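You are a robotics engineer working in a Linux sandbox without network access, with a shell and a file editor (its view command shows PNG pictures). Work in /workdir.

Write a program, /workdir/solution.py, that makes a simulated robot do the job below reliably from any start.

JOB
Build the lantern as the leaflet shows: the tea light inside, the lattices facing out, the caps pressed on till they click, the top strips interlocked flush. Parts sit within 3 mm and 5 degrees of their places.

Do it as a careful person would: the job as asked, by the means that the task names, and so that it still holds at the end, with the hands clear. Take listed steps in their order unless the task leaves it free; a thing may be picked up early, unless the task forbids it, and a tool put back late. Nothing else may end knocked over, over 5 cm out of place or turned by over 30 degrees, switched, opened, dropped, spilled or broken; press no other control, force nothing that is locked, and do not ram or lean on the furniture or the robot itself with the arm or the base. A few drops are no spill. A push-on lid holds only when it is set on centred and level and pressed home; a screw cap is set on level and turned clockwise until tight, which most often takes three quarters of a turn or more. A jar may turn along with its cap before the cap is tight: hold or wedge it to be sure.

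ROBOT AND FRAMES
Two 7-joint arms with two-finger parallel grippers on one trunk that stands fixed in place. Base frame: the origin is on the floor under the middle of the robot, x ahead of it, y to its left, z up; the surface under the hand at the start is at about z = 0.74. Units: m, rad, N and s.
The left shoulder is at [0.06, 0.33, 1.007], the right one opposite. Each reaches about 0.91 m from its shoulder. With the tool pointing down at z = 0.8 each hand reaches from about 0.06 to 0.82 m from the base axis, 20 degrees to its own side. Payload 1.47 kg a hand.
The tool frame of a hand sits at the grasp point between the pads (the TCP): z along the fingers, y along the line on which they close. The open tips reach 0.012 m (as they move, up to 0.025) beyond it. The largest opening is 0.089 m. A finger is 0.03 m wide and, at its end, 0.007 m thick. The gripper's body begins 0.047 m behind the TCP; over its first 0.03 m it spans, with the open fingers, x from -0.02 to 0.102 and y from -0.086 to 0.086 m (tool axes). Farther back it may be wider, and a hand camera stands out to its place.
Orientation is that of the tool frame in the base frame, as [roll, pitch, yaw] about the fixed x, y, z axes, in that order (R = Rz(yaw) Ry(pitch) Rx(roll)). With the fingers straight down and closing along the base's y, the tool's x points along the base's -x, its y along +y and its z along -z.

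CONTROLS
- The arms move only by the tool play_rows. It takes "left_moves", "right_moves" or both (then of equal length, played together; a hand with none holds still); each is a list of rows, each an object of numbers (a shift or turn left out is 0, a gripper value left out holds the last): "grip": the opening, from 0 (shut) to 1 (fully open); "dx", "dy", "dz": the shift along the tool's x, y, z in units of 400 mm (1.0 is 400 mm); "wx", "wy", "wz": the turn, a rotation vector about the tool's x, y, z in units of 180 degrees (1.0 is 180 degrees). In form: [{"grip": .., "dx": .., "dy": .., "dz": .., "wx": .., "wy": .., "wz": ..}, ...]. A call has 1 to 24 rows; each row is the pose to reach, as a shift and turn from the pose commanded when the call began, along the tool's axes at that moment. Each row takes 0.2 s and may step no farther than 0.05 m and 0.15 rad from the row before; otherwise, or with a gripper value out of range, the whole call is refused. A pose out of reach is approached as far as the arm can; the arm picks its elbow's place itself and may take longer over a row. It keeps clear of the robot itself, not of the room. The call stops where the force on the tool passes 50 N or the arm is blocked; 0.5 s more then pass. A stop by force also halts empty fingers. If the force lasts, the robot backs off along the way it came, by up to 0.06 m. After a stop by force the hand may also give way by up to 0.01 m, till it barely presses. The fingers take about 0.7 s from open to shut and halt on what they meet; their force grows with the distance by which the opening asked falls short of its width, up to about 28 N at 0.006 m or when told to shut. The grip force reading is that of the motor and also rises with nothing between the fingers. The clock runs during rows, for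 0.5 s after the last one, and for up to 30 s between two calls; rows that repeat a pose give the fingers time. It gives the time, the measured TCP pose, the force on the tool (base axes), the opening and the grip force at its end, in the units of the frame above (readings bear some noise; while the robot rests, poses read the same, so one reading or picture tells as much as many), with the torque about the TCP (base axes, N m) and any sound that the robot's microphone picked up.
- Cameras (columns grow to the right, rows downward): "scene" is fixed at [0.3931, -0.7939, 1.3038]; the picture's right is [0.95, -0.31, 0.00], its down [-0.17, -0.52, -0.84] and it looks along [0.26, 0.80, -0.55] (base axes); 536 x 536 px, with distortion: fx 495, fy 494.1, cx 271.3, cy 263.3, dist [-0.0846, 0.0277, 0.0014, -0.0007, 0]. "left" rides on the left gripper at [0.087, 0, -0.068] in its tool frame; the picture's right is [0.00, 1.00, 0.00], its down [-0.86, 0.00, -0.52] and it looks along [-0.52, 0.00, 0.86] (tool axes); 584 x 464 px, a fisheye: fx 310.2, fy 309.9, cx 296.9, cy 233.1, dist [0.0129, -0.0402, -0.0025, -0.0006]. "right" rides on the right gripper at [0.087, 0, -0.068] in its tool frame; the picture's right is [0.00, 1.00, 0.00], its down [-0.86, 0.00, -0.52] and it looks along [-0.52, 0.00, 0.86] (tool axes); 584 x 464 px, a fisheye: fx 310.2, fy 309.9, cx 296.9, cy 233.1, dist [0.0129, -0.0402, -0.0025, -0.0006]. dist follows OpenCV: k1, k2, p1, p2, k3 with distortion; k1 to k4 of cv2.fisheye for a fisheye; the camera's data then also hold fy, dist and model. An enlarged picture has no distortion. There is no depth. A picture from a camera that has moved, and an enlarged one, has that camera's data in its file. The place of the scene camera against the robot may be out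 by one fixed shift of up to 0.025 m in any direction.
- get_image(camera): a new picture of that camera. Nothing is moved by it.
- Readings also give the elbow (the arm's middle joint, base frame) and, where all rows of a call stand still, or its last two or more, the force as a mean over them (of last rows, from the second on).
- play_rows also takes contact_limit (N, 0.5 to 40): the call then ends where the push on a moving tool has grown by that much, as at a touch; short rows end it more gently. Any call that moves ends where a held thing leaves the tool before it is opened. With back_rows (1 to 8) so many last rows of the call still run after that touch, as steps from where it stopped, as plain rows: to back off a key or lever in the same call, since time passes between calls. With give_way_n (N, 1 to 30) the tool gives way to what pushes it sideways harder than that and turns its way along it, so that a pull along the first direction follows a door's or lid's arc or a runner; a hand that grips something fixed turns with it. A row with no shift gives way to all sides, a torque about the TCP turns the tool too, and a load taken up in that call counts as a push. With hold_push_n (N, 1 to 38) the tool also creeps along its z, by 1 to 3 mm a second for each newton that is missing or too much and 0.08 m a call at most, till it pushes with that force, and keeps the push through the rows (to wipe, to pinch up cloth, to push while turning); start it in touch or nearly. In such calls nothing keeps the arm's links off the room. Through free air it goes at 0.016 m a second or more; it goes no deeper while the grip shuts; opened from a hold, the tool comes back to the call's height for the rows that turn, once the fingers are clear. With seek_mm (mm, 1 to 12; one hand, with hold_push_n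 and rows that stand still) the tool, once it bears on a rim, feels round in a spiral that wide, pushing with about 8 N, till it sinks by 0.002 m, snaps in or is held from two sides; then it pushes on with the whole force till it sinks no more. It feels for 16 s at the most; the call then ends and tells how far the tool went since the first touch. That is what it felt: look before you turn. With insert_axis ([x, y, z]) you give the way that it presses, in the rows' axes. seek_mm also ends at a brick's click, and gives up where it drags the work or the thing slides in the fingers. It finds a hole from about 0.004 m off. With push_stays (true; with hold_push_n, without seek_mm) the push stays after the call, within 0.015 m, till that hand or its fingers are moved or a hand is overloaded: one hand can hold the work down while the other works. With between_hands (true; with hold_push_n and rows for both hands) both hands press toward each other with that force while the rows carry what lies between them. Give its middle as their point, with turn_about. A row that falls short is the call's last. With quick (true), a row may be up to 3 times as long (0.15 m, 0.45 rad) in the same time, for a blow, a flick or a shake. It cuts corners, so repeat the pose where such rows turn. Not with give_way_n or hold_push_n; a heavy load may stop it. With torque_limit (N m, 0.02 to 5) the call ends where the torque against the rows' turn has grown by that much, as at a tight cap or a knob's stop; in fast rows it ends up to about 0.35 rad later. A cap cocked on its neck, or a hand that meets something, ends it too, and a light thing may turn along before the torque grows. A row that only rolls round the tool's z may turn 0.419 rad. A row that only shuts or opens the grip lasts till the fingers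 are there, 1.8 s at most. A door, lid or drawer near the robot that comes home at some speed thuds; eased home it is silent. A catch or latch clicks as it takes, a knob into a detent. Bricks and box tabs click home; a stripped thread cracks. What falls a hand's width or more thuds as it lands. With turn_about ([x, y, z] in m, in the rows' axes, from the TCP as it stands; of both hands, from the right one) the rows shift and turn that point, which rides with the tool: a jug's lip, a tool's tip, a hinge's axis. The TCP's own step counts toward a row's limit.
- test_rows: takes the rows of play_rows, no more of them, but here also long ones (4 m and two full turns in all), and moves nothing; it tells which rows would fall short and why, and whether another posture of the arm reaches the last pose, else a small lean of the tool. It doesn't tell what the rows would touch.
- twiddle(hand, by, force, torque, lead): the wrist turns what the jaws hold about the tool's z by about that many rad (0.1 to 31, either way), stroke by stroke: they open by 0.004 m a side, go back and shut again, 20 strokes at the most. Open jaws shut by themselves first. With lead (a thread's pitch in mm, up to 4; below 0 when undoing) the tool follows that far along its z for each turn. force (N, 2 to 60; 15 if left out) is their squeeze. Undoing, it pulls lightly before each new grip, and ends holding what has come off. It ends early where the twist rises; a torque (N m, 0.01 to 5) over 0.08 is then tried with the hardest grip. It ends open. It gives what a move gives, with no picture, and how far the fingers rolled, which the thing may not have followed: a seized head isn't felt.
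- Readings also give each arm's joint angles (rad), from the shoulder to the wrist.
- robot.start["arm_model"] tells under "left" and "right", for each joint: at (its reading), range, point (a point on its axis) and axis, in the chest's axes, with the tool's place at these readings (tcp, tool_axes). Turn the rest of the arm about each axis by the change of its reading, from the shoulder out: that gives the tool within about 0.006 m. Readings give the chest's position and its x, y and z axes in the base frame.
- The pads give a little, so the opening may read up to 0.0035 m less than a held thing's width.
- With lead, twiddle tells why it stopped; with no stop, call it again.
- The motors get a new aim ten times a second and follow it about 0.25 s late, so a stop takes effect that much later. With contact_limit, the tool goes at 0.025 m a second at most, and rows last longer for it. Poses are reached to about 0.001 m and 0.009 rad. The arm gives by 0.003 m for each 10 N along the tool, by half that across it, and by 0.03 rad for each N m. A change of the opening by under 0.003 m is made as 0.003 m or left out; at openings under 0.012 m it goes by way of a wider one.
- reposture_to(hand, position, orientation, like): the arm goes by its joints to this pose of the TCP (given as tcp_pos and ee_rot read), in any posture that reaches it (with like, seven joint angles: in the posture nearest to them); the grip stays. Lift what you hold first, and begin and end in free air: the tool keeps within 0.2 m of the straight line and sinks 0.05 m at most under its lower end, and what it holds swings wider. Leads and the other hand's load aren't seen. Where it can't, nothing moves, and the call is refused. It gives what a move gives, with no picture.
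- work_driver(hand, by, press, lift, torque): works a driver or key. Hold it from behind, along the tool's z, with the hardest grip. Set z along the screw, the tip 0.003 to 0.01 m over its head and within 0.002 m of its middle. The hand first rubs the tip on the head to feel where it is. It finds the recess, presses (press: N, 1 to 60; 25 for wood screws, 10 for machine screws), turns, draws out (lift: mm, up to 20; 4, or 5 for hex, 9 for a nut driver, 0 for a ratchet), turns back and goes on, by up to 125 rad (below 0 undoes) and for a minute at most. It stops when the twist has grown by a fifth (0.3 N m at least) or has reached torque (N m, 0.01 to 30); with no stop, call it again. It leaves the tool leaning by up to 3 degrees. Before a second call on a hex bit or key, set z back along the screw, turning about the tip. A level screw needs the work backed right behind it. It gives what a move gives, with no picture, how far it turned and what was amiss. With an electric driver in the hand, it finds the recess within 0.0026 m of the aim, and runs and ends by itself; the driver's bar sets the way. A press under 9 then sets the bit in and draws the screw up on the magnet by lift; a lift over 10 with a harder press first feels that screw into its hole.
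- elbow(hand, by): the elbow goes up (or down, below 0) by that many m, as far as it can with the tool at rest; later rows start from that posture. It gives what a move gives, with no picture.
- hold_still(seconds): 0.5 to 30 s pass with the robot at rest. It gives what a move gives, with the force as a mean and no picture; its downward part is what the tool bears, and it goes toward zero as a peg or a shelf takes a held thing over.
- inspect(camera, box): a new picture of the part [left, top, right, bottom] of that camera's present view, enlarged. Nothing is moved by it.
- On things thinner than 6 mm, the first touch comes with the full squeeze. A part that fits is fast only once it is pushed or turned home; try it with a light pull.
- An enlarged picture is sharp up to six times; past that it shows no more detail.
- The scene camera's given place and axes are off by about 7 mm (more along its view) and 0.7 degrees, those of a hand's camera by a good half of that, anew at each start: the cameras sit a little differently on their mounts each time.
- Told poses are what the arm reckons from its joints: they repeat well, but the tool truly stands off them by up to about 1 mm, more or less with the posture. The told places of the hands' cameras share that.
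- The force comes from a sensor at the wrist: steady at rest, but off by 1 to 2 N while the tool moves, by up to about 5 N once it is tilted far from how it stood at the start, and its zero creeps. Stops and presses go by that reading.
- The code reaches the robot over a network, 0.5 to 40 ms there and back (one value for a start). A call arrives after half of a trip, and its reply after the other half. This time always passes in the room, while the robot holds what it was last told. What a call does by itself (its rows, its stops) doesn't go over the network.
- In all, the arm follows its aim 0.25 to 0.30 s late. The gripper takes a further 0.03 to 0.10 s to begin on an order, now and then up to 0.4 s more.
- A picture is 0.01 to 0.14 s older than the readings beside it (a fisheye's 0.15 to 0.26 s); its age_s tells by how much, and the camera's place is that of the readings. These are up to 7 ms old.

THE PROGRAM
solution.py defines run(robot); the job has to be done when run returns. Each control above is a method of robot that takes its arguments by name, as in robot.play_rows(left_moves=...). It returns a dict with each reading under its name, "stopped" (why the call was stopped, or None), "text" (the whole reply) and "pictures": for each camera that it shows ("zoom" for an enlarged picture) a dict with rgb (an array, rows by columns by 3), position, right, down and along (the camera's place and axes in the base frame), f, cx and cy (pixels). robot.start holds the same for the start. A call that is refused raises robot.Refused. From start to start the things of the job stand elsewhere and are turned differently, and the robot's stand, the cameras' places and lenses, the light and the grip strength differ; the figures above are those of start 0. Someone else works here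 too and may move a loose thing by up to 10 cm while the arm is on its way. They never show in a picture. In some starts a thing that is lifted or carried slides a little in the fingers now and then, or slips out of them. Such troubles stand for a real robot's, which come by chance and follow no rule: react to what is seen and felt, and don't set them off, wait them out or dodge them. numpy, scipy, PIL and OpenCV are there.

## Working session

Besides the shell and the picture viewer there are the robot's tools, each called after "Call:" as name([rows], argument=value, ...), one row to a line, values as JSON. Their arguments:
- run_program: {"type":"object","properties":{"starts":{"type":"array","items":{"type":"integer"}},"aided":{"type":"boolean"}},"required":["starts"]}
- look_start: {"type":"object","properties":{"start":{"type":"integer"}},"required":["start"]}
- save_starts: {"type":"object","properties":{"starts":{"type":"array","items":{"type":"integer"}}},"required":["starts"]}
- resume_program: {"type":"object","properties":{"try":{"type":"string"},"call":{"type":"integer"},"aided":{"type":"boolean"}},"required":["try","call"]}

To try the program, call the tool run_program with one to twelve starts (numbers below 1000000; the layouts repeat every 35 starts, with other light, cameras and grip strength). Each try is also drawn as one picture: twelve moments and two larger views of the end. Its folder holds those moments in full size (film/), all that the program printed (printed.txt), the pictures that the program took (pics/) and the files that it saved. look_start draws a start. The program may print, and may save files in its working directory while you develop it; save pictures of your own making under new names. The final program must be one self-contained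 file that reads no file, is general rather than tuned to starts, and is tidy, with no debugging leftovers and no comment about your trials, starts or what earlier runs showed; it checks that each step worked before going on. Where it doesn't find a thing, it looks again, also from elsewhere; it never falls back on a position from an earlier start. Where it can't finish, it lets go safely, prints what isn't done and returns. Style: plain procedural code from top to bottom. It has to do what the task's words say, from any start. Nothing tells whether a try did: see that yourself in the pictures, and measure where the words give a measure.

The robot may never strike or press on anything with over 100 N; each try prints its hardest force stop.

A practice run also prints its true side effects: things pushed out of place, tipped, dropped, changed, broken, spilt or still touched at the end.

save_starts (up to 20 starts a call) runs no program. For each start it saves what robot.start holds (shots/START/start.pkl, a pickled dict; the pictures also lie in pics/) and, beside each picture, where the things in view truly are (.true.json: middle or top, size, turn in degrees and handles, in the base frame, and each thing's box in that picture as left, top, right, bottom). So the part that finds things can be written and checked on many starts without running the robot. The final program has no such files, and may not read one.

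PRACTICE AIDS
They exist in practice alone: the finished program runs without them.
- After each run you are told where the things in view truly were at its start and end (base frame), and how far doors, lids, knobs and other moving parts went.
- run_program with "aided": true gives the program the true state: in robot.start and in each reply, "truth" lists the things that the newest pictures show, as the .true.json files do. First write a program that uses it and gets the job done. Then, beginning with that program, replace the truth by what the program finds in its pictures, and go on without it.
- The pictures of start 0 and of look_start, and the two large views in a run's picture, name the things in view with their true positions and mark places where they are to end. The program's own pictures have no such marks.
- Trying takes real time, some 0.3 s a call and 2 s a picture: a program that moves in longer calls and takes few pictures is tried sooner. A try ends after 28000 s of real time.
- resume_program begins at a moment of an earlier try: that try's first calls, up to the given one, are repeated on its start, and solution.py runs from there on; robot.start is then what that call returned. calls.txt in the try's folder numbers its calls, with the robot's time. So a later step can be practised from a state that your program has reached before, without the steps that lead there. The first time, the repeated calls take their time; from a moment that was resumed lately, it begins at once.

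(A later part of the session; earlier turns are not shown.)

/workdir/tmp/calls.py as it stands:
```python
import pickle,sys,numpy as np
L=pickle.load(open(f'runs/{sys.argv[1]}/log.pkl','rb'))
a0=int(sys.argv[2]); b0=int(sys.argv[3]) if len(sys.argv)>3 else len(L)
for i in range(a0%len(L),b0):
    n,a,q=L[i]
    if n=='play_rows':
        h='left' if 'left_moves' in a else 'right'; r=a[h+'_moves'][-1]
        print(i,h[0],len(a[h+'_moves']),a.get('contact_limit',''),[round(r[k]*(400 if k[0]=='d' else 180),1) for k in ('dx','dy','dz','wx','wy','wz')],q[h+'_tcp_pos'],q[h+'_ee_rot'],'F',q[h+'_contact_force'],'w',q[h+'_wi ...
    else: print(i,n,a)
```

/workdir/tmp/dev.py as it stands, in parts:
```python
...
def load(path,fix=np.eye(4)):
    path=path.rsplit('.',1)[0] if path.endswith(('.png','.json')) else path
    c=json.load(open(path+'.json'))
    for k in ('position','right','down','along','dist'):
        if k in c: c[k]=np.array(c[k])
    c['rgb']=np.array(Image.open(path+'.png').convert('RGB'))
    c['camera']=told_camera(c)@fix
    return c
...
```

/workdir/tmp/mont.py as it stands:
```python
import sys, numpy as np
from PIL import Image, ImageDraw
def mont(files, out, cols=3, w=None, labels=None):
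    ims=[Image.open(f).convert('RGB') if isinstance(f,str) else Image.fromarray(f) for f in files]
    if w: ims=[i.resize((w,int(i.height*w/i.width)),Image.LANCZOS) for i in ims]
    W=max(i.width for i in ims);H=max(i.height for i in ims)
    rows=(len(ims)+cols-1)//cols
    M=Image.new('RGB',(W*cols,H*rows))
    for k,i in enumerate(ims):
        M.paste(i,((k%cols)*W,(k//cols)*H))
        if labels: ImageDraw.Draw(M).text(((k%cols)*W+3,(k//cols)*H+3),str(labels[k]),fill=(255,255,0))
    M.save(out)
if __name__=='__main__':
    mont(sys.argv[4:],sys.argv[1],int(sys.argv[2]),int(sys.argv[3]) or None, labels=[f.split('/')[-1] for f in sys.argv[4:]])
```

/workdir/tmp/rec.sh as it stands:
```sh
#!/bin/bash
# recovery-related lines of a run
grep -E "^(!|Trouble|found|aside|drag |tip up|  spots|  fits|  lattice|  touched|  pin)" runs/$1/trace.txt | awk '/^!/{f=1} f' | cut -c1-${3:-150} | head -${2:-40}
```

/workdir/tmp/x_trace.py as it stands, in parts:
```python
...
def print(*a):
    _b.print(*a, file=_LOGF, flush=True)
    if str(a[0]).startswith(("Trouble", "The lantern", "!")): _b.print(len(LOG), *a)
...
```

Call:
run_program(starts=[142,143,144,145,147,151,153,154,155,156,157,160])

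```text
start 142: the program ran to its end; ended at 403 s after 175 calls; force stops 0; side effects: none; picture: runs/032_start142/film.png
truly, at the start (base frame, m): 
truly, at the end (base frame, m): 
64 ! dropped post 11 25 [0.55 0.08 1.04]
64 Trouble: the post is not in the fingers
174 Trouble: the fingers get no hold of the post
174 Trouble: the fingers get no hold of the post
174 Trouble: the fingers get no hold of the post
174 Trouble: the fingers get no hold of the post
174 Trouble: the fingers get no hold of the post
174 The lantern is not finished: gave up on fit next

start 143: the program ran to its end; ended at 1633 s after 638 calls; force stops 0; side effects: lamp panel on the floor; picture: runs/032_start143/film.png
truly, at the start (base frame, m): 
truly, at the end (base frame, m): 
99 ! dropped post 5 18 [ 0.49 -0.08  0.92]
99 Trouble: the post is not in the fingers
201 Trouble: the post is not in the fingers
276 ! dropped panel 5 14 [0.55 0.13 1.03]
276 Trouble: the panel is not in the fingers
445 Trouble: the panel is not in the fingers
510 Trouble: no free way for the left hand
636 Trouble: the fingers get no hold of the panel
636 Trouble: the fingers get no hold of the panel
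636 Trouble: the fingers get no hold of the panel
636 Trouble: the fingers get no hold of the panel
636 Trouble: the fingers get no hold of the panel
636 The lantern is not finished: gave up on fit next

start 144: the program ran to its end; ended at 1259 s after 537 calls; force stops 0; side effects: none; picture: runs/032_start144/film.png
truly, at the start (base frame, m): 
truly, at the end (base frame, m): 
70 Trouble: the light is not in the fingers
202 ! dropped post 9 28 [0.53 0.02 1.04]
202 Trouble: the post is not in the fingers
278 Trouble: the post is not to be found
320 Trouble: no place to look from
320 Trouble: no place to look from
320 Trouble: no place to look from
320 Trouble: the post is not to be found
401 Trouble: the post is not to be found
531 Trouble: the post does not go into its place
531 The lantern is not finished: gave up on fit next

start 145: the program ran to its end; ended at 2197 s after 841 calls; force stops 0; side effects: none; picture: runs/032_start145/film.png
truly, at the start (base frame, m): 
truly, at the end (base frame, m): 
151 ! dropped panel 3 16 [0.68 0.26 1.03]
151 Trouble: the panel is not in the fingers
638 Trouble: the panel does not go into its place
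650 Trouble: the panel is not in the fingers
840 The lantern is not finished: not every panel got to its place

start 147: the program ran to its end; ended at 1360 s after 548 calls; force stops 2, the hardest at 50 N; side effects: none; picture: runs/032_start147/film.png
truly, at the start (base frame, m): 
truly, at the end (base frame, m): lantern base middle [0.462, 0.085, 0.751], turned -64.0 degrees; battery tea light middle [0.462, 0.086, 0.776], turned 99.0 degrees; grooved post middle [0.487, 0.159, 0.83], turned -154.0 degrees; lattice panel middle [0.56, 0.197, 0.743], turned 116.0 degrees; notched strip middle [0.441, -0.25, 0.748], turned 90.0 degrees; grooved post middle [0.536, 0.06, 0.83], turned 116.0 degrees; lattice panel middle [0.438, 0.135, 0.824], turned -154.0 degrees; notched strip middle [0.784, -0.156, 0.748], turned -88.0 degrees; grooved post middle [0.437, 0.012, 0.83], turned 26.0 degrees; lattice panel middle [0.413, 0.062, 0.824], turned -64.0 degrees; notched strip middle [0.555, -0.171, 0.748], turned -99.0 degrees; grooved post middle [0.388, 0.111, 0.83], turned -64.0 degrees; lattice panel middle [0.486, 0.037, 0.824], turned 26.0 degrees; notched strip middle [0.626, -0.185, 0.748], turned -122.0 degrees; lantern top frame middle [0.69, 0.499, 0.747], turned 8.0 degrees; cherry cap middle [0.618, -0.376, 0.749], turned 150.0 degrees
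131 ! dropped post 5 16 [0.56 0.   1.06]
131 Trouble: the post is not in the fingers
332 ! dropped panel 4 38 [0.53 0.32 1.05]
332 Trouble: the panel is not in the fingers
547 Trouble: the fingers get no hold of the panel
547 Trouble: the fingers get no hold of the panel
547 Trouble: the fingers get no hold of the panel
547 Trouble: the fingers get no hold of the panel
547 Trouble: the fingers get no hold of the panel
547 The lantern is not finished: gave up on fit next

start 151: the program ran to its end; ended at 1719 s after 796 calls; force stops 0; side effects: none; picture: runs/032_start151/film.png
truly, at the start (base frame, m): 
truly, at the end (base frame, m): lantern base middle [0.468, 0.158, 0.751], turned 98.0 degrees; battery tea light middle [0.468, 0.159, 0.776], turned 19.0 degrees; grooved post middle [0.515, 0.22, 0.83], turned -173.0 degrees; lattice panel middle [0.461, 0.213, 0.824], turned -172.0 degrees; notched strip middle [0.49, 0.161, 0.901], turned -82.0 degrees; grooved post middle [0.422, 0.096, 0.83], turned 8.0 degrees; lattice panel middle [0.523, 0.166, 0.824], turned 98.0 degrees; notched strip middle [0.448, 0.156, 0.901], turned 98.0 degrees; grooved post middle [0.53, 0.111, 0.83], turned 98.0 degrees; lattice panel middle [0.476, 0.104, 0.824], turned 8.0 degrees; notched strip middle [0.465, 0.179, 0.901], turned -172.0 degrees; grooved post middle [0.406, 0.205, 0.83], turned -82.0 degrees; lattice panel middle [0.414, 0.15, 0.824], turned -82.0 degrees; notched strip middle [0.472, 0.138, 0.901], turned 8.0 degrees; lantern top frame middle [0.469, 0.158, 0.894], turned 98.0 degrees; cherry cap middle [0.422, 0.096, 0.911], turned 126.0 degrees
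86 ! dropped post 5 9 [0.53 0.11 0.9 ]
86 Trouble: the post is not in the fingers
133 Trouble: the post is not where it was
217 Trouble: the post is not where it was
418 ! dropped panel 6 20 [0.51 0.29 1.03]
418 Trouble: the panel is not in the fingers
653 ! dropped lower strip 3 32 [ 0.48 -0.24  0.99]
653 Trouble: the lower strip is not in the fingers
791 The lantern is built.

start 153: the program ran to its end; ended at 2502 s after 1044 calls; force stops 0; side effects: none; picture: runs/032_start153/film.png
truly, at the start (base frame, m): 
truly, at the end (base frame, m): lantern base middle [0.51, 0.122, 0.751], turned -60.0 degrees; battery tea light middle [0.511, 0.122, 0.776], turned 101.0 degrees; grooved post middle [0.53, 0.197, 0.83], turned -150.0 degrees; lattice panel middle [0.483, 0.169, 0.824], turned -149.0 degrees; notched strip middle [0.492, 0.111, 0.901], turned 121.0 degrees; grooved post middle [0.491, 0.046, 0.829], turned 30.0 degrees; lattice panel middle [0.538, 0.074, 0.824], turned 30.0 degrees; notched strip middle [0.529, 0.133, 0.901], turned 121.0 degrees; grooved post middle [0.586, 0.102, 0.83], turned 120.0 degrees; lattice panel middle [0.463, 0.094, 0.824], turned -60.0 degrees; notched strip middle [0.5, 0.14, 0.901], turned 30.0 degrees; grooved post middle [0.435, 0.141, 0.83], turned -60.0 degrees; lattice panel middle [0.558, 0.149, 0.824], turned -60.0 degrees; notched strip middle [0.521, 0.104, 0.901], turned -150.0 degrees; lantern top frame middle [0.51, 0.122, 0.894], turned -60.0 degrees; cherry cap middle [0.435, 0.141, 0.912], turned -86.0 degrees
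81 ! dropped post 5 30 [ 0.62 -0.03  1.05]
81 Trouble: the post is not in the fingers
319 ! dropped panel 3 17 [0.66 0.33 1.06]
319 Trouble: the panel is not in the fingers
731 ! dropped lower strip 5 29 [ 0.46 -0.33  0.99]
731 Trouble: the lower strip is not in the fingers
819 Trouble: the upper strip is not in the fingers
898 Trouble: the upper strip is not where it was
1043 The lantern is built.

start 154: the program ran to its end; ended at 490 s after 202 calls; force stops 0; side effects: none; picture: runs/032_start154/film.png
truly, at the start (base frame, m): 
truly, at the end (base frame, m): 
119 ! dropped post 4 10 [0.6  0.07 0.92]
119 Trouble: the post is not in the fingers
200 Trouble: the fingers get no hold of the post
200 Trouble: the fingers get no hold of the post
200 Trouble: the fingers get no hold of the post
200 Trouble: the fingers get no hold of the post
200 Trouble: the fingers get no hold of the post
200 The lantern is not finished: gave up on fit next

start 155: the program ran to its end; ended at 411 s after 178 calls; force stops 0; side effects: none; picture: runs/032_start155/film.png
truly, at the start (base frame, m): 
truly, at the end (base frame, m): 
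128 ! dropped post 6 15 [0.51 0.1  0.95]
128 Trouble: the post is not in the fingers
175 Trouble: the fingers get no hold of the post
175 Trouble: the fingers get no hold of the post
175 Trouble: the fingers get no hold of the post
175 Trouble: the fingers get no hold of the post
175 The lantern is not finished: gave up on fit next

start 156: the program ran to its end; ended at 1543 s after 732 calls; force stops 0; side effects: none; picture: runs/032_start156/film.png
truly, at the start (base frame, m): 
truly, at the end (base frame, m): lantern base middle [0.502, 0.152, 0.751], turned -90.0 degrees; battery tea light middle [0.502, 0.152, 0.776], turned -1.0 degrees; grooved post middle [0.447, 0.206, 0.83], turned -90.0 degrees; lattice panel middle [0.503, 0.096, 0.824], turned 1.0 degrees; notched strip middle [0.503, 0.131, 0.901], turned -180.0 degrees; grooved post middle [0.557, 0.207, 0.83], turned -178.0 degrees; lattice panel middle [0.447, 0.151, 0.824], turned -90.0 degrees; notched strip middle [0.503, 0.173, 0.901], turned 0.0 degrees; grooved post middle [0.448, 0.096, 0.83], turned 0.0 degrees; lattice panel middle [0.502, 0.206, 0.824], turned 0.0 degrees; notched strip middle [0.524, 0.152, 0.901], turned -90.0 degrees; grooved post middle [0.558, 0.097, 0.83], turned 91.0 degrees; lattice panel middle [0.557, 0.152, 0.824], turned 90.0 degrees; notched strip middle [0.482, 0.152, 0.901], turned -89.0 degrees; lantern top frame middle [0.503, 0.152, 0.894], turned 0.0 degrees; cherry cap middle [0.447, 0.206, 0.911], turned 31.0 degrees
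77 Trouble: the light is not where it was
243 ! dropped panel 3 17 [0.65 0.38 1.06]
243 Trouble: the panel is not in the fingers
426 ! dropped frame 4 36 [0.55 0.53 0.96]
426 Trouble: the frame is not in the fingers
517 ! dropped cap 6 18 [0.66 0.15 0.95]
517 Trouble: the cap is not in the fingers
731 The lantern is built.

start 157: the program ran to its end; ended at 2556 s after 1084 calls; force stops 1, the hardest at 50 N; side effects: none; picture: runs/032_start157/film.png
truly, at the start (base frame, m): 
truly, at the end (base frame, m): lantern base middle [0.46, 0.183, 0.751], turned 67.0 degrees; battery tea light middle [0.459, 0.182, 0.776], turned -132.0 degrees; grooved post middle [0.431, 0.255, 0.83], turned -113.0 degrees; lattice panel middle [0.438, 0.132, 0.824], turned -23.0 degrees; notched strip middle [0.479, 0.175, 0.901], turned -113.0 degrees; grooved post middle [0.387, 0.154, 0.83], turned -23.0 degrees; lattice panel middle [0.51, 0.161, 0.824], turned 67.0 degrees; notched strip middle [0.441, 0.191, 0.901], turned -113.0 degrees; grooved post middle [0.489, 0.11, 0.83], turned 67.0 degrees; lattice panel middle [0.409, 0.205, 0.824], turned -113.0 degrees; notched strip middle [0.468, 0.202, 0.901], turned 157.0 degrees; grooved post middle [0.532, 0.212, 0.83], turned 157.0 degrees; lattice panel middle [0.481, 0.233, 0.824], turned 157.0 degrees; notched strip middle [0.452, 0.164, 0.901], turned 157.0 degrees; lantern top frame middle [0.46, 0.183, 0.894], turned 67.0 degrees; cherry cap middle [0.387, 0.154, 0.911], turned 74.0 degrees
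77 Trouble: the light is not where it was
206 ! dropped post 15 23 [0.43 0.26 1.03]
206 Trouble: the post is not in the fingers
274 ! dropped panel 3 16 [0.63 0.36 1.02]
274 Trouble: the panel is not in the fingers
679 Trouble: the frame is not in the fingers
846 ! dropped lower strip 5 28 [ 0.61 -0.07  0.99]
846 Trouble: the lower strip is not in the fingers
1082 The lantern is built.

start 160: the program ran to its end; ended at 356 s after 136 calls; force stops 0; side effects: none; picture: runs/032_start160/film.png
truly, at the start (base frame, m): 
truly, at the end (base frame, m): 
70 ! dropped light 4 13 [0.46 0.19 0.82]
70 Trouble: the light is not in the fingers
119 Trouble: the right hand does not get there
124 Trouble: the right hand does not get there
129 Trouble: the right hand does not get there
134 Trouble: the right hand does not get there
134 The lantern is not finished: gave up on fit next
```

```bash
cd /workdir; for s in 142 154 155 160; do echo "== $s"; bash tmp/rec.sh 032_start$s 16 140; done; for s in 142 154 155 160; do ls runs/032_start$s/ov_*.jpg | tail -2; done > tmp/l.txt; python3 tmp/mont.py tmp/m.png 4 420 $(cat tmp/l.txt)
```

```text
== 142
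! dropped post 11 25 [0.55 0.08 1.04]
Trouble: the post is not in the fingers
  spots [[0.55, 0.175, 0.761], [0.839, 0.214, 0.812], [0.869, 0.46, 0.918]] [39.84  8.63  6.41]
  fits [0.96 0.93 0.86 0.83 0.82 0.81 0.77 0.71] [0.83 0.42 0.81 0.64 0.4 ]
found post 0.96 [0.548, 0.1851, 0.7498] [ 1.   -0.02 -0.01] False
Trouble: the fingers get no hold of the post
Trouble: the fingers get no hold of the post
Trouble: the fingers get no hold of the post
Trouble: the fingers get no hold of the post
Trouble: the fingers get no hold of the post
== 154
! dropped post 4 10 [0.6  0.07 0.92]
Trouble: the post is not in the fingers
  spots [[0.543, 0.013, 0.764], [0.789, 0.099, 0.808], [0.832, 0.342, 0.921]] [20.    9.56  6.66]
  fits [0.78 0.78 0.76 0.75 0.75 0.7  0.7  0.69] [0.69 0.38 0.75 0.78 0.67]
found post 0.78 [0.5627, 0.0696, 0.7511] [ 0. -1. -0.] False
Trouble: the fingers get no hold of the post
Trouble: the fingers get no hold of the post
Trouble: the fingers get no hold of the post
Trouble: the fingers get no hold of the post
Trouble: the fingers get no hold of the post
== 155
! dropped post 6 15 [0.51 0.1  0.95]
Trouble: the post is not in the fingers
  spots [[0.457, 0.014, 0.772], [0.718, 0.066, 0.809], [0.761, 0.31, 0.92]] [16.09  9.65  7.24]
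  fits [0.88 0.8  0.79 0.77 0.75 0.75 0.73 0.7 ] [0.77 0.53 0.58 0.75 0.88]
found post 0.88 [0.5163, 0.0393, 0.7737] [1.   0.02 0.  ] False
Trouble: the fingers get no hold of the post
Trouble: the fingers get no hold of the post
Trouble: the fingers get no hold of the post
Trouble: the fingers get no hold of the post
== 160
! dropped light 4 13 [0.46 0.19 0.82]
Trouble: the light is not in the fingers
  spots [[0.415, 0.227, 0.762], [0.432, -0.683, 0.91], [0.671, -0.716, 0.937]] [24.66  7.58  6.32]
  fits [1.04 1.04 1.04 1.04 1.04 1.03 1.03 1.03] [1.03 1.02 0.29 1.02 0.87]
found light 1.04 [0.4071, 0.2311, 0.7591] [-0.84  0.55 -0.  ] False
Trouble: the right hand does not get there
Trouble: the right hand does not get there
Trouble: the right hand does not get there
Trouble: the right hand does not get there
```

View /workdir/tmp/m.png

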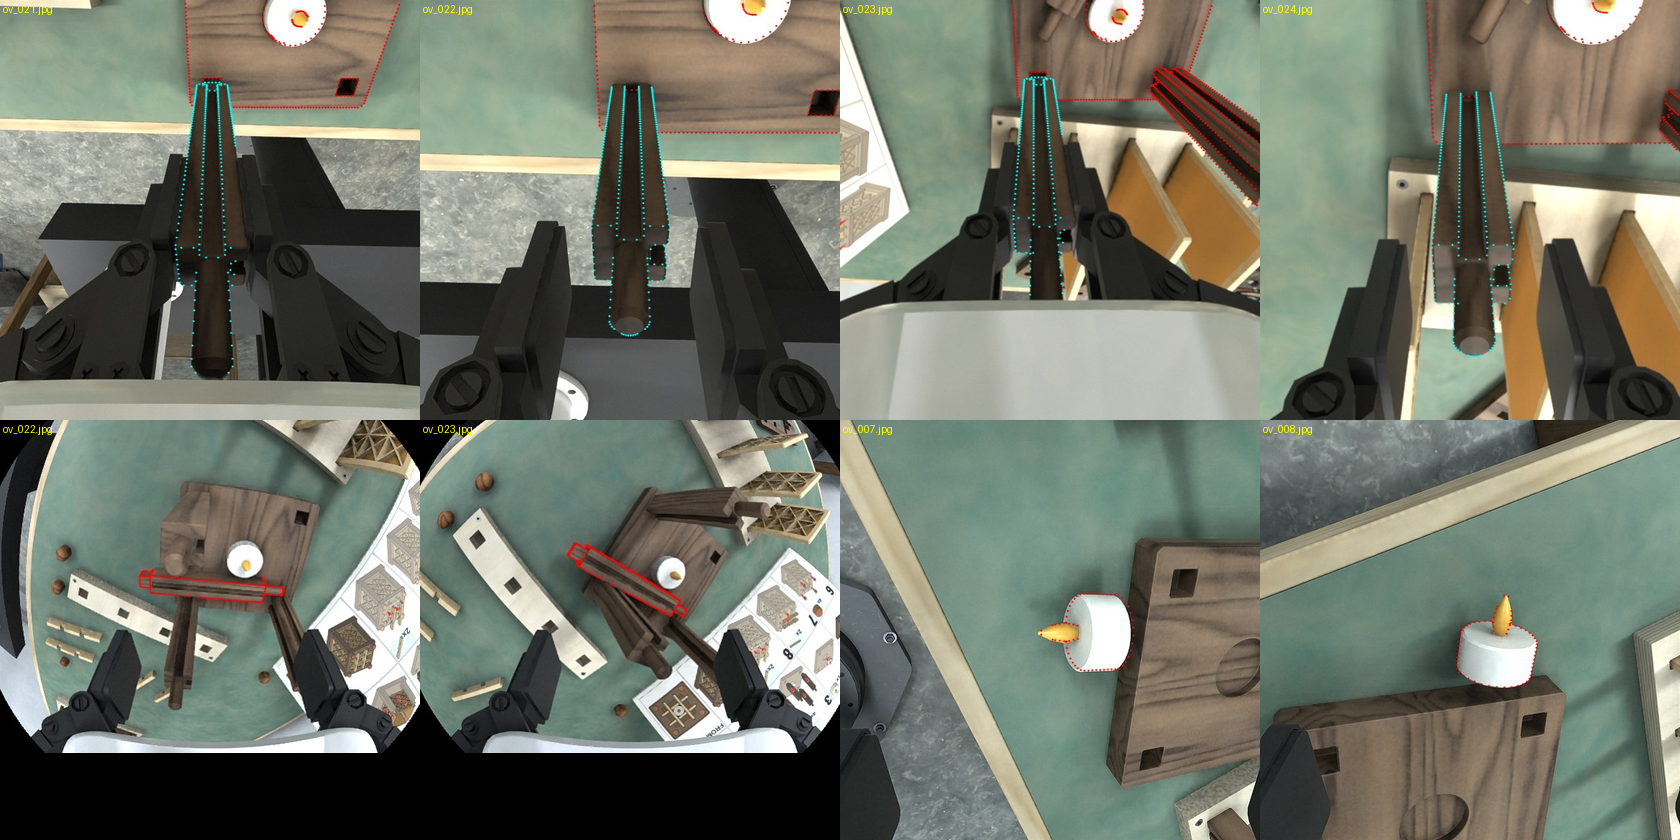

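```bash
cd /workdir && for s in 142 154; do grep -B8 "^found post" runs/032_start$s/trace.txt | grep "#" | sed 's/.*#\([0-9]*\).*/\1/' | head -4 | while read n; do printf "runs/032_start$s/ov_%03d.jpg\n" $n; done; done > tmp/l.txt; python3 tmp/mont.py tmp/m.png 4 420 $(cat tmp/l.txt); cat tmp/t32.py; python3 tmp/calls.py 032_start160 112 125 | cut -c1-330
```

```text
exec(open('tmp/t13.py').read())
VIS=[]
def set_aside(part,ch):
    print('ASIDE',part['kind'],ch['hand'],ch['spot'][:3,3],ch['spot'][2,:3],'cost %.2f'%ch['grasp']['cost'],'pick z',(part['pose']@ch['grasp']['closing'])[2,2].round(2),'put z',(ch['spot']@ch['grasp']['pose'])[2,2].round(2)); VIS.extend((B,(0,255,255)) for B in placed(part['pose']@ch['grasp']['closing'],gripper_boxes(ch['grasp']['width'])) if part is PART); part['pose']=head_up(part['kind'],ch['spot'])
    VIS.extend((B,(255,255,0)) for B in solid(part))
def drag(part,way,hand,poses):
    T=shifted(part['pose'],way[-1]); print('DRAG',hand,len(way),apply(T,middle_of(part['kind']))[:2],'lean',poses[0][2,2].round(2))
    for M in way[::6]: VIS.extend((B,(120,60,60)) for B in placed(shifted(part['pose'],M),SHAPES[part['kind']]['boxes']))
    if part['kind']=='panel':
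        F=laid('panel',T,np.array([0,np.copysign(1,T[2,1]),0]))
        if gaps([F],SHAPES['panel']['boxes'],obstacles(part)[1:])[0]>-0.003: T=F
    part['pose']=T
def examine(*a): pass
def fit_part(part,hand,grasp,name,seat): print('DIRECT',hand,round(grasp['cost'],2),'fallen' if part is PART else ''); part.update(seat=seat,place=name,pose=the_base()['pose']@seat)
def simulate():
    VIS.clear(); VIS.extend((B,(255,0,0)) for B in solid(PART)); kind=PART['kind']
    for n in range(14):
        t=time.time()
        try: fit_next(kind)
        except Trouble as e: print('Trouble',e); break
        if time.time()-t>8: print('   t',round(time.time()-t,1))
        if 'seat' in PART: break
    return topview(VIS,330)
def fallen(spec):
    if ':' not in spec:
        cell.update(pickle.load(open(f'tmp/fallen_{spec}.pkl','rb'))); cell.setdefault('reading',None); note_table(cell['area'])
    else:
        run,n=spec.split(':'); snapcell(run,[i for i,f in enumerate(sorted(glob.glob(f'runs/{run}/snap_*.pkl'))) if int(f[-8:-4])==int(n)][0])
    return [p for p in cell['parts'] if p.get('lost') is False and 'seat' not in p and not upright(p)][0]
if __name__=='__main__':
  ims=[]
  for spec in sys.argv[1:]:
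    PART=fallen(spec); print('==',spec,PART['kind'],PART['pose'][2,:3]); ims.append(simulate())
  mont(ims,'tmp/m.png',3)
112 r 19  [-58.1, 31.1, 6.3, 9.1, 33.7, -82.9] [0.3809, 0.1914, 0.8731] [2.754, -0.098, 2.901] F [0.9, 0.5, 0.1] w 0.0888  
113 inspect {'camera': 'right', 'box': [150, 100, 409, 359]}
114 r 11  [19.3, 24.5, 87.7, 27.6, -46.9, 1.6] [0.3691, 0.2489, 0.8062] [-3.084, 0.658, 2.742] F [-0.6, 0.5, -0.3] w 0.052  ['right hand out of reach, approached as far as the arm can: row 10 (row 10: the arm would meet the other arm; short by 0.004 m and 0.035 rad)']
115 r 24  [-291.2, -548.5, -15.3, 29.3, 14.9, 131.6] [0.344, -0.334, 1.0217] [2.986, -0.133, 0.388] F [0.6, 0.1, 0.0] w 0.052  
116 r 12  [-97.8, 257.3, -72.7, 4.1, -11.8, 61.4] [0.3326, -0.6, 1.1196] [3.142, 0.004, -0.696] F [0.7, 0.2, 0.3] w 0.052  
117 r 24  [-355.1, -464.2, 217.7, -29.1, 19.3, -131.0] [0.358, -0.0155, 0.9024] [2.733, 0.257, 1.595] F [0.4, 0.5, 0.0] w 0.052  
118 r 12  [284.0, 4.4, 32.6, -5.8, -11.9, -61.2] [0.3689, 0.2326, 0.8093] [-3.131, 0.686, 2.651] F [0.0, 0.5, 0.0] w 0.052  ['right hand out of reach, approached as far as the arm can: row 11 (row 11: the arm would meet the other arm; short by 0.02 m and 0.07 rad)']
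119 r 2  [10.5, 17.2, -0.9, 0.2, -0.8, -4.0] [0.369, 0.2327, 0.8096] [-3.133, 0.686, 2.649] F [0.3, 0.5, -0.1] w 0.052  ['right hand out of reach, approached as far as the arm can: row 1 (row 1: the arm would meet the other arm; short by 0.02 m and 0.07 rad)']
120 r 24  [-335.1, -531.0, -4.3, 32.5, 13.7, 132.1] [0.3398, -0.3548, 1.0295] [3.002, -0.143, 0.287] F [0.7, 0.3, 0.0] w 0.052  
121 r 11  [-68.3, 243.3, -67.7, 3.5, -11.5, 56.2] [0.328, -0.5988, 1.1214] [-3.142, -0.003, -0.703] F [0.6, 0.3, 0.3] w 0.052  
122 r 24  [-355.8, -463.9, 217.1, -28.9, 19.3, -131.1] [0.3561, -0.0147, 0.9031] [2.728, 0.258, 1.588] F [0.0, 0.4, 0.1] w 0.052  
123 r 12  [283.9, 4.5, 32.9, -5.8, -11.9, -61.3] [0.3683, 0.2329, 0.8097] [-3.129, 0.684, 2.642] F [-0.3, 0.4, -0.4] w 0.052  ['right hand out of reach, approached as far as the arm can: row 11 (row 11: the arm would meet the other arm; short by 0.021 m and 0.087 rad)']
124 r 2  [10.3, 17.1, -0.3, -0.2, -0.9, -4.4] [0.3682, 0.2329, 0.8111] [-3.131, 0.684, 2.64] F [0.1, 0.7, 0.2] w 0.052  ['right hand out of reach, approached as far as the arm can: row 1 (row 1: the arm would meet the other arm; short by 0.02 m and 0.087 rad)']
```

View /workdir/tmp/m.png

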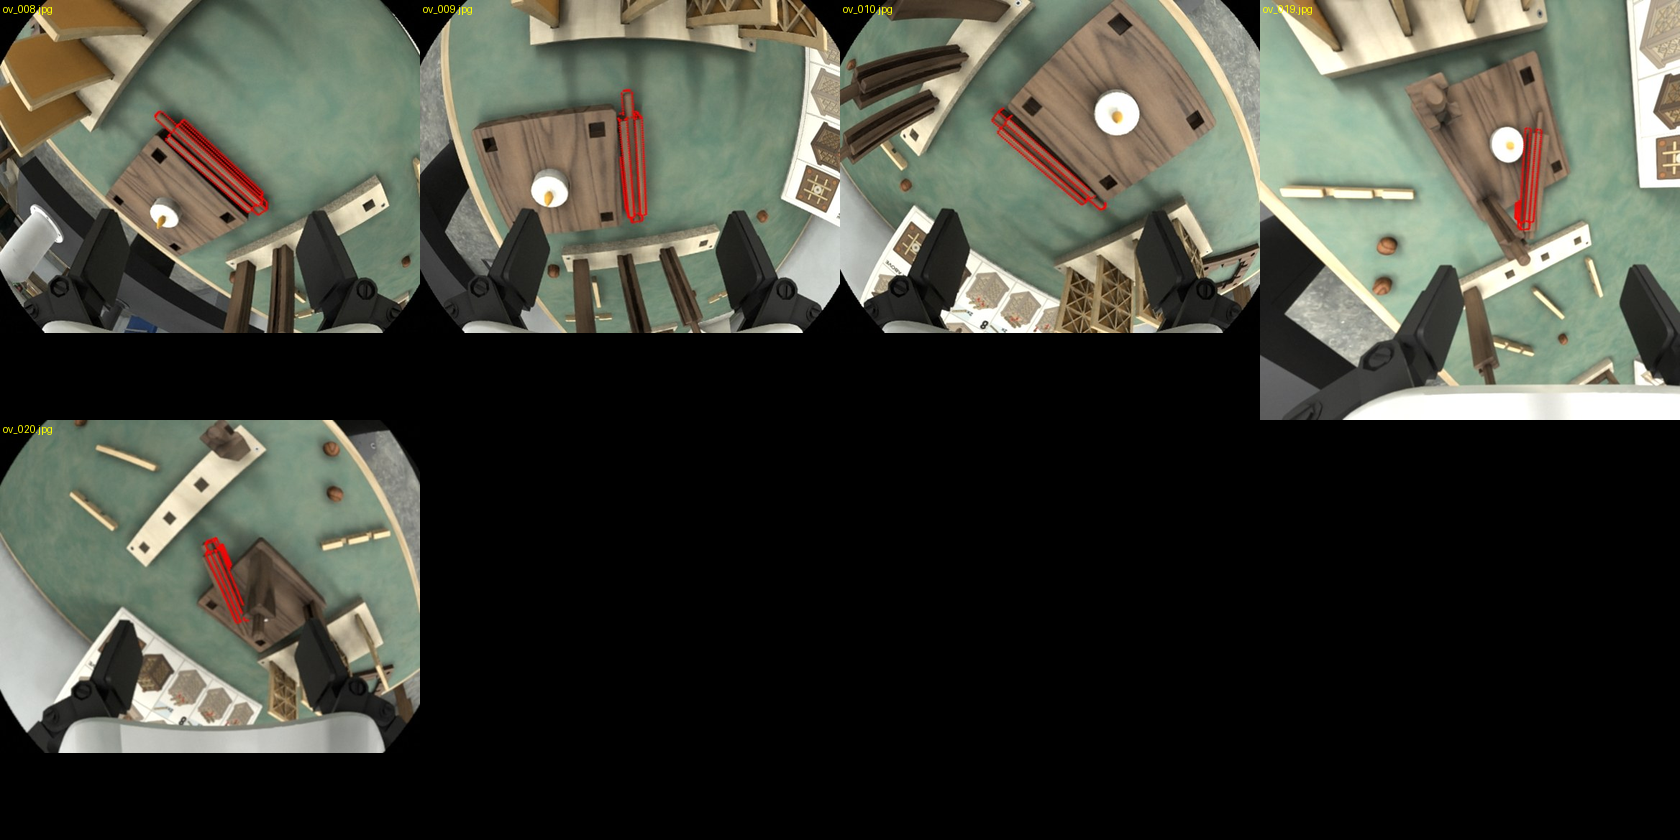

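```bash
cd /workdir && cat > tmp/drops.py <<'E'
import pickle,glob,numpy as np,os,sys
for f in sorted(glob.glob('runs/*/log.pkl')):
    run=f.split('/')[1]
    if run[:3]<(sys.argv[1] if len(sys.argv)>1 else '0'): continue
    try: L=pickle.load(open(f,'rb'))
    except Exception: continue
    for k,(n,a,q) in enumerate(L):
        if n=='play_rows' and q.get('stopped') and 'held thing' in q['stopped']:
            h='left' if 'left_moves' in a else 'right'
            j=k
            while j>0 and not (L[j][0]=='play_rows' and L[j][1].get(h+'_moves',[{}])[0].get('grip')==0): j-=1
            p0=np.array(L[j][2][h+'_tcp_pos']); p=np.array(q[h+'_tcp_pos'])
            print(run,k,h,'w %.3f'%L[j][2][h+'_width'],q['stopped'][:20],len(a[h+'_moves']),'calls since grip',k-j,'dt %.1f'%(q['time_s']-L[j][2]['time_s']),'moved',(p-p0).round(3))
E
python3 tmp/drops.py
```

```text
014_start48 141 left w 0.006 stopped in row 5 (le 17 calls since grip 2 dt 3.2 moved [-0.    -0.001  0.17 ]
015_start52 181 left w 0.006 stopped in row 6 (le 6 calls since grip 10 dt 16.6 moved [-0.088 -0.203  0.158]
019_start79 245 left w 0.006 stopped in row 7 (le 17 calls since grip 2 dt 3.5 moved [-0.009 -0.009  0.201]
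020_start79 233 left w 0.028 stopped in row 4 (le 24 calls since grip 2 dt 2.7 moved [-0.001 -0.001  0.147]
020_start82 188 left w 0.006 stopped in row 6 (le 21 calls since grip 2 dt 3.2 moved [-0.    -0.002  0.173]
023_start111 376 left w 0.008 stopped in row 6 (le 19 calls since grip 2 dt 3.1 moved [-0.007  0.017  0.208]
023_start115 130 left w 0.022 stopped in row 4 (le 18 calls since grip 2 dt 3.0 moved [-0.001  0.     0.157]
023_start127 91 left w 0.037 stopped in row 18 (l 23 calls since grip 2 dt 5.4 moved [ 0.093 -0.192  0.129]
024_start48 501 left w 0.028 stopped in row 13 (l 14 calls since grip 2 dt 4.1 moved [-0.148  0.043  0.038]
029_start37 126 left w 0.037 stopped in row 5 (le 20 calls since grip 2 dt 2.4 moved [ 0.    -0.001  0.174]
029_start39 639 left w 0.028 stopped in row 2 (le 5 calls since grip 181 dt 272.6 moved [-0.031 -0.25   0.001]
029_start39 743 left w 0.028 stopped in row 2 (le 5 calls since grip 285 dt 462.1 moved [-0.029 -0.251  0.004]
029_start42 950 left w 0.000 stopped in row 1 (le 1 calls since grip 114 dt 166.9 moved [-0.031 -0.078 -0.033]
029_start42 968 left w 0.000 stopped in row 1 (le 1 calls since grip 132 dt 207.4 moved [-0.047 -0.078 -0.033]
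029_start48 455 left w 0.000 stopped in row 1 (le 1 calls since grip 53 dt 76.3 moved [ 0.034 -0.045 -0.034]
029_start48 581 left w 0.000 stopped in row 1 (le 1 calls since grip 54 dt 71.4 moved [ 0.033 -0.047 -0.033]
029_start48 619 left w 0.000 stopped in row 1 (le 1 calls since grip 92 dt 127.9 moved [ 0.079 -0.048 -0.033]
029_start48 754 left w 0.000 stopped in row 1 (le 1 calls since grip 227 dt 363.5 moved [ 0.084 -0.058 -0.031]
029_start48 889 left w 0.000 stopped in row 1 (le 1 calls since grip 49 dt 67.9 moved [ 0.03  -0.052 -0.034]
029_start48 951 left w 0.000 stopped in row 1 (le 1 calls since grip 111 dt 163.0 moved [ 0.084 -0.053 -0.032]
029_start49 362 right w 0.022 stopped in row 1 (ri 1 calls since grip 229 dt 441.3 moved [-0.275  0.277 -0.092]
029_start49 391 right w 0.022 stopped in row 1 (ri 1 calls since grip 258 dt 510.6 moved [-0.262  0.24  -0.091]
029_start49 503 left w 0.020 stopped in row 1 (le 1 calls since grip 160 dt 309.4 moved [-0.001  0.069 -0.006]
029_start49 585 right w 0.020 stopped in row 1 (ri 1 calls since grip 19 dt 25.2 moved [ 0.078  0.034 -0.005]
029_start55 400 left w 0.028 stopped in row 1 (le 1 calls since grip 20 dt 27.8 moved [-0.182 -0.188  0.005]
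029_start55 429 left w 0.028 stopped in row 1 (le 1 calls since grip 49 dt 81.0 moved [-0.176 -0.125  0.004]
029_start55 459 left w 0.028 stopped in row 1 (le 1 calls since grip 79 dt 131.4 moved [-0.136 -0.084 -0.004]
032_start143 200 right w 0.022 stopped in row 23 (r 24 calls since grip 2 dt 6.5 moved [0.059 0.134 0.053]
032_start143 444 left w 0.006 stopped in row 11 (l 24 calls since grip 2 dt 4.2 moved [0.037 0.001 0.203]
032_start144 69 right w 0.037 stopped in row 16 (r 20 calls since grip 2 dt 5.1 moved [-0.047  0.25   0.157]
032_start145 649 left w 0.006 stopped in row 5 (le 24 calls since grip 2 dt 3.3 moved [0.001 0.007 0.176]
032_start153 818 right w 0.016 stopped in row 24 (r 24 calls since grip 2 dt 6.6 moved [-0.203  0.055  0.071]
032_start157 678 left w 0.028 stopped in row 4 (le 24 calls since grip 2 dt 2.5 moved [-0.    -0.     0.129]
```

```bash
cd /workdir && for s in 143 144; do echo "== $s"; grep -E "^(!|Trouble|found|aside|drag |post |panel |light |  touched|  pin|  down|  width|  grooves)" runs/032_start$s/trace.txt | awk '/^!|^Trouble/{f=1} f' | cut -c1-140 | head -75; done
```

```text
== 143
! dropped post 5 18 [ 0.49 -0.08  0.92]
Trouble: the post is not in the fingers
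  grooves [ 7.24 -1.    0.   -1.  ]
  grooves [11.24 -1.    0.   -3.  ]
found post 0.96 [0.4448, -0.0104, 0.752] [ 1. -0. -0.] False
aside post right 0.18 [ 0.48 -0.07] [ 0.42 -0.19] [0. 0. 1.]
aside post right 0.18 [ 0.48 -0.07] [ 0.42 -0.19] [0. 0. 1.]
  width 0.022 [-0.1, -0.2, 0.2] 28.5 [ 0.36  0.47  0.09  0.25  6.6  -0.6 ]
  grooves [ 2.   -0.16 -1.    2.  ]
found post 0.97 [0.4185, -0.1881, 0.8225] [-0. -0.  1.] False
post left -0.0 2
  width 0.022 [0.1, 0.2, 0.5] 27.9 [ 0.34 -0.49  0.41  3.59 -7.    0.05]
  down 3 -0.1 [0.1, 0.1, 0.6]
post right -0.0 0
  width 0.022 [-0.2, -0.3, 0.1] 27.9 [ 0.38  0.22  0.53  1.59  2.   -1.69]
Trouble: the post is not in the fingers
  grooves [-2.    4.    4.   -0.49]
found post 0.97 [0.4715, -0.0693, 0.8225] [ 0. -0.  1.] False
post right -0.0 0
  width 0.022 [-0.5, -0.2, 0.1] 27.7 [-0.37 -0.54 -0.09  0.4   3.    4.78]
  down 3 -0.6 [-0.7, -0.6, 0.5]
panel left -0.0 3
  width 0.006 [0.4, -0.7, 2.6] 26.7 [ 1.06 -0.16 -0.9   5.6   4.99 -3.91]
! dropped panel 5 14 [0.55 0.13 1.03]
Trouble: the panel is not in the fingers
found panel 1.05 [0.7011, 0.3075, 0.744] [ 0. -1.  0.] False
panel left -0.0 3
  width 0.006 [0.3, -0.2, 0.5] 26.7 [ 0.04 -0.57 -0.16 -1.59  5.   -1.49]
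  down 3 1.8 [0.3, -0.6, 0.8]
panel left -0.0 2
  width 0.006 [-0.1, -0.2, 0.5] 26.8 [ 0.39 -0.94 -0.08 -0.4   2.   -2.46]
  down 3 3.7 [0.1, 0.4, 0.8]
panel left -0.0 0
  width 0.006 [0.3, 0.3, 0.6] 27.6 [ 0.86 -0.26 -0.43 -0.09 -2.45 -1.06]
  down 3 2.8 [0.2, 0.3, 0.9]
drag panel left 29 [0.701, 0.307] [-0.005, 0.227, 0.0] -1.0
found panel 1.05 [0.6967, 0.5344, 0.744] [ 0. -1.  0.] False
aside panel left 1.2 [0.68 0.47] [0.4  0.05] [0. 0. 1.]
  width 0.0168 [-1.5, 0.7, 5.3] 28.2 [  0.92   4.11  -2.56 -22.73   1.73  -1.73]
found panel 1.04 [0.4027, 0.0452, 0.803] [0. 0. 1.] False
panel left -0.0 1
  width 0.006 [0.0, 0.2, 0.5] 27.6 [ 0.94  0.07 -0.16 -1.58  5.   -4.68]
Trouble: the panel is not in the fingers
found panel 0.98 [0.3435, 0.1424, 0.7542] [0.02 0.98 0.19] False
aside panel left 1.33 [0.29 0.18] [ 0.5  -0.31] [-1. -0.  0.]
  width 0.0069 [0.4, 1.2, 4.0] 27.1 [-0.87  0.23 -1.22 -3.48 -7.79 -7.46]
Trouble: no free way for the left hand
drag panel right 7 [0.341, 0.131] [-0.031, 0.049, 0.0] -1.0
found lower strip 1.02 [0.3592, 0.1, 0.749] [0. 0. 1.] False
found panel 0.93 [0.8569, -0.0782, 0.7889] [1.   0.03 0.03] True
aside frame left 0.35 [0.43 0.42] [ 0.42 -0.39] [0. 0. 1.]
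  width 0.028 [-0.3, 0.0, 0.3] 28.1 [ 1.04 -0.2   0.03 -0.8  -2.06 -2.19]
Trouble: the fingers get no hold of the panel
Trouble: the fingers get no hold of the panel
Trouble: the fingers get no hold of the panel
Trouble: the fingers get no hold of the panel
Trouble: the fingers get no hold of the panel
== 144
Trouble: the light is not in the fingers
found light 0.89 [0.6806, 0.2131, 0.7576] [ 0.73  0.14 -0.67] True
aside light left 0.13 [0.69 0.2 ] [ 0.46 -0.25] [1. 0. 0.]
  width 0.0378 [0.0, -0.4, 0.5] 28.0 [-0.07  1.14 -0.06 -3.63 -5.24 -2.53]
found light 0.94 [0.4774, -0.2464, 0.7586] [1. 0. 0.] False
light right 0.87 0
  width 0.0368 [-0.2, -0.4, -0.7] 27.8 [-0.89 -0.02 -0.1   4.06  0.12 -4.22]
  down 3 2.7 [-0.2, 0.6, -0.3]
  down 6 2.3 [-0.4, 0.3, -0.8]
post right 0.17 3
  width 0.0221 [-0.1, 0.5, -0.5] 27.7 [-0.12 -1.14  0.12 -3.34 -3.53 -1.44]
  down 3 -0.9 [-0.1, -0.2, 0.0]
post left -0.0 2
  width 0.0221 [0.0, -0.4, 0.9] 28.3 [-0.35  0.71 -0.57  0.59  2.    0.54]
  down 3 -0.9 [-0.2, -0.6, 0.5]
post left -0.0 0
  width 0.0221 [-0.5, -0.5, 0.9] 28.0 [ 0.05  0.04 -0.47  6.6   1.99 -2.67]
! dropped post 9 28 [0.53 0.02 1.04]
Trouble: the post is not in the fingers
Trouble: the post is not to be found
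Trouble: no place to look from
Trouble: no place to look from
Trouble: no place to look from
Trouble: the post is not to be found
Trouble: the post is not to be found
  grooves [0. 0. 0. 0.]
  grooves [0. 0. 0. 0.]
  grooves [0. 0. 0. 0.]
  grooves [0. 0. 0. 0.]
found post 0.78 [0.9155, 0.0811, 0.8091] [-0.3  -0.84  0.46] False
post right -0.0 1
  width 0.0221 [-0.1, 0.4, -0.8] 27.6 [ 0.4   0.14 -0.59 -3.59 -4.01  3.32]
  down 3 16.7 [0.0, 0.0, -0.7]
  down 3 16.3 [0.1, 0.1, -0.9]
  down 3 15.3 [0.0, 0.1, -1.4]
  down 3 16.6 [0.1, 0.3, -0.6]
  down 3 16.1 [-0.1, 0.2, -1.5]
  down 3 16.9 [0.2, 0.2, -1.2]
  down 3 10.0 [0.1, 0.0, -0.5]
  down 6 10.2 [-0.5, -0.1, -0.8]
  down 3 16.3 [-0.2, 0.0, -1.0]
  down 3 11.6 [0.3, -0.3, -1.1]
  down 3 16.6 [0.3, 0.4, -1.0]
Trouble: the post does not go into its place
```

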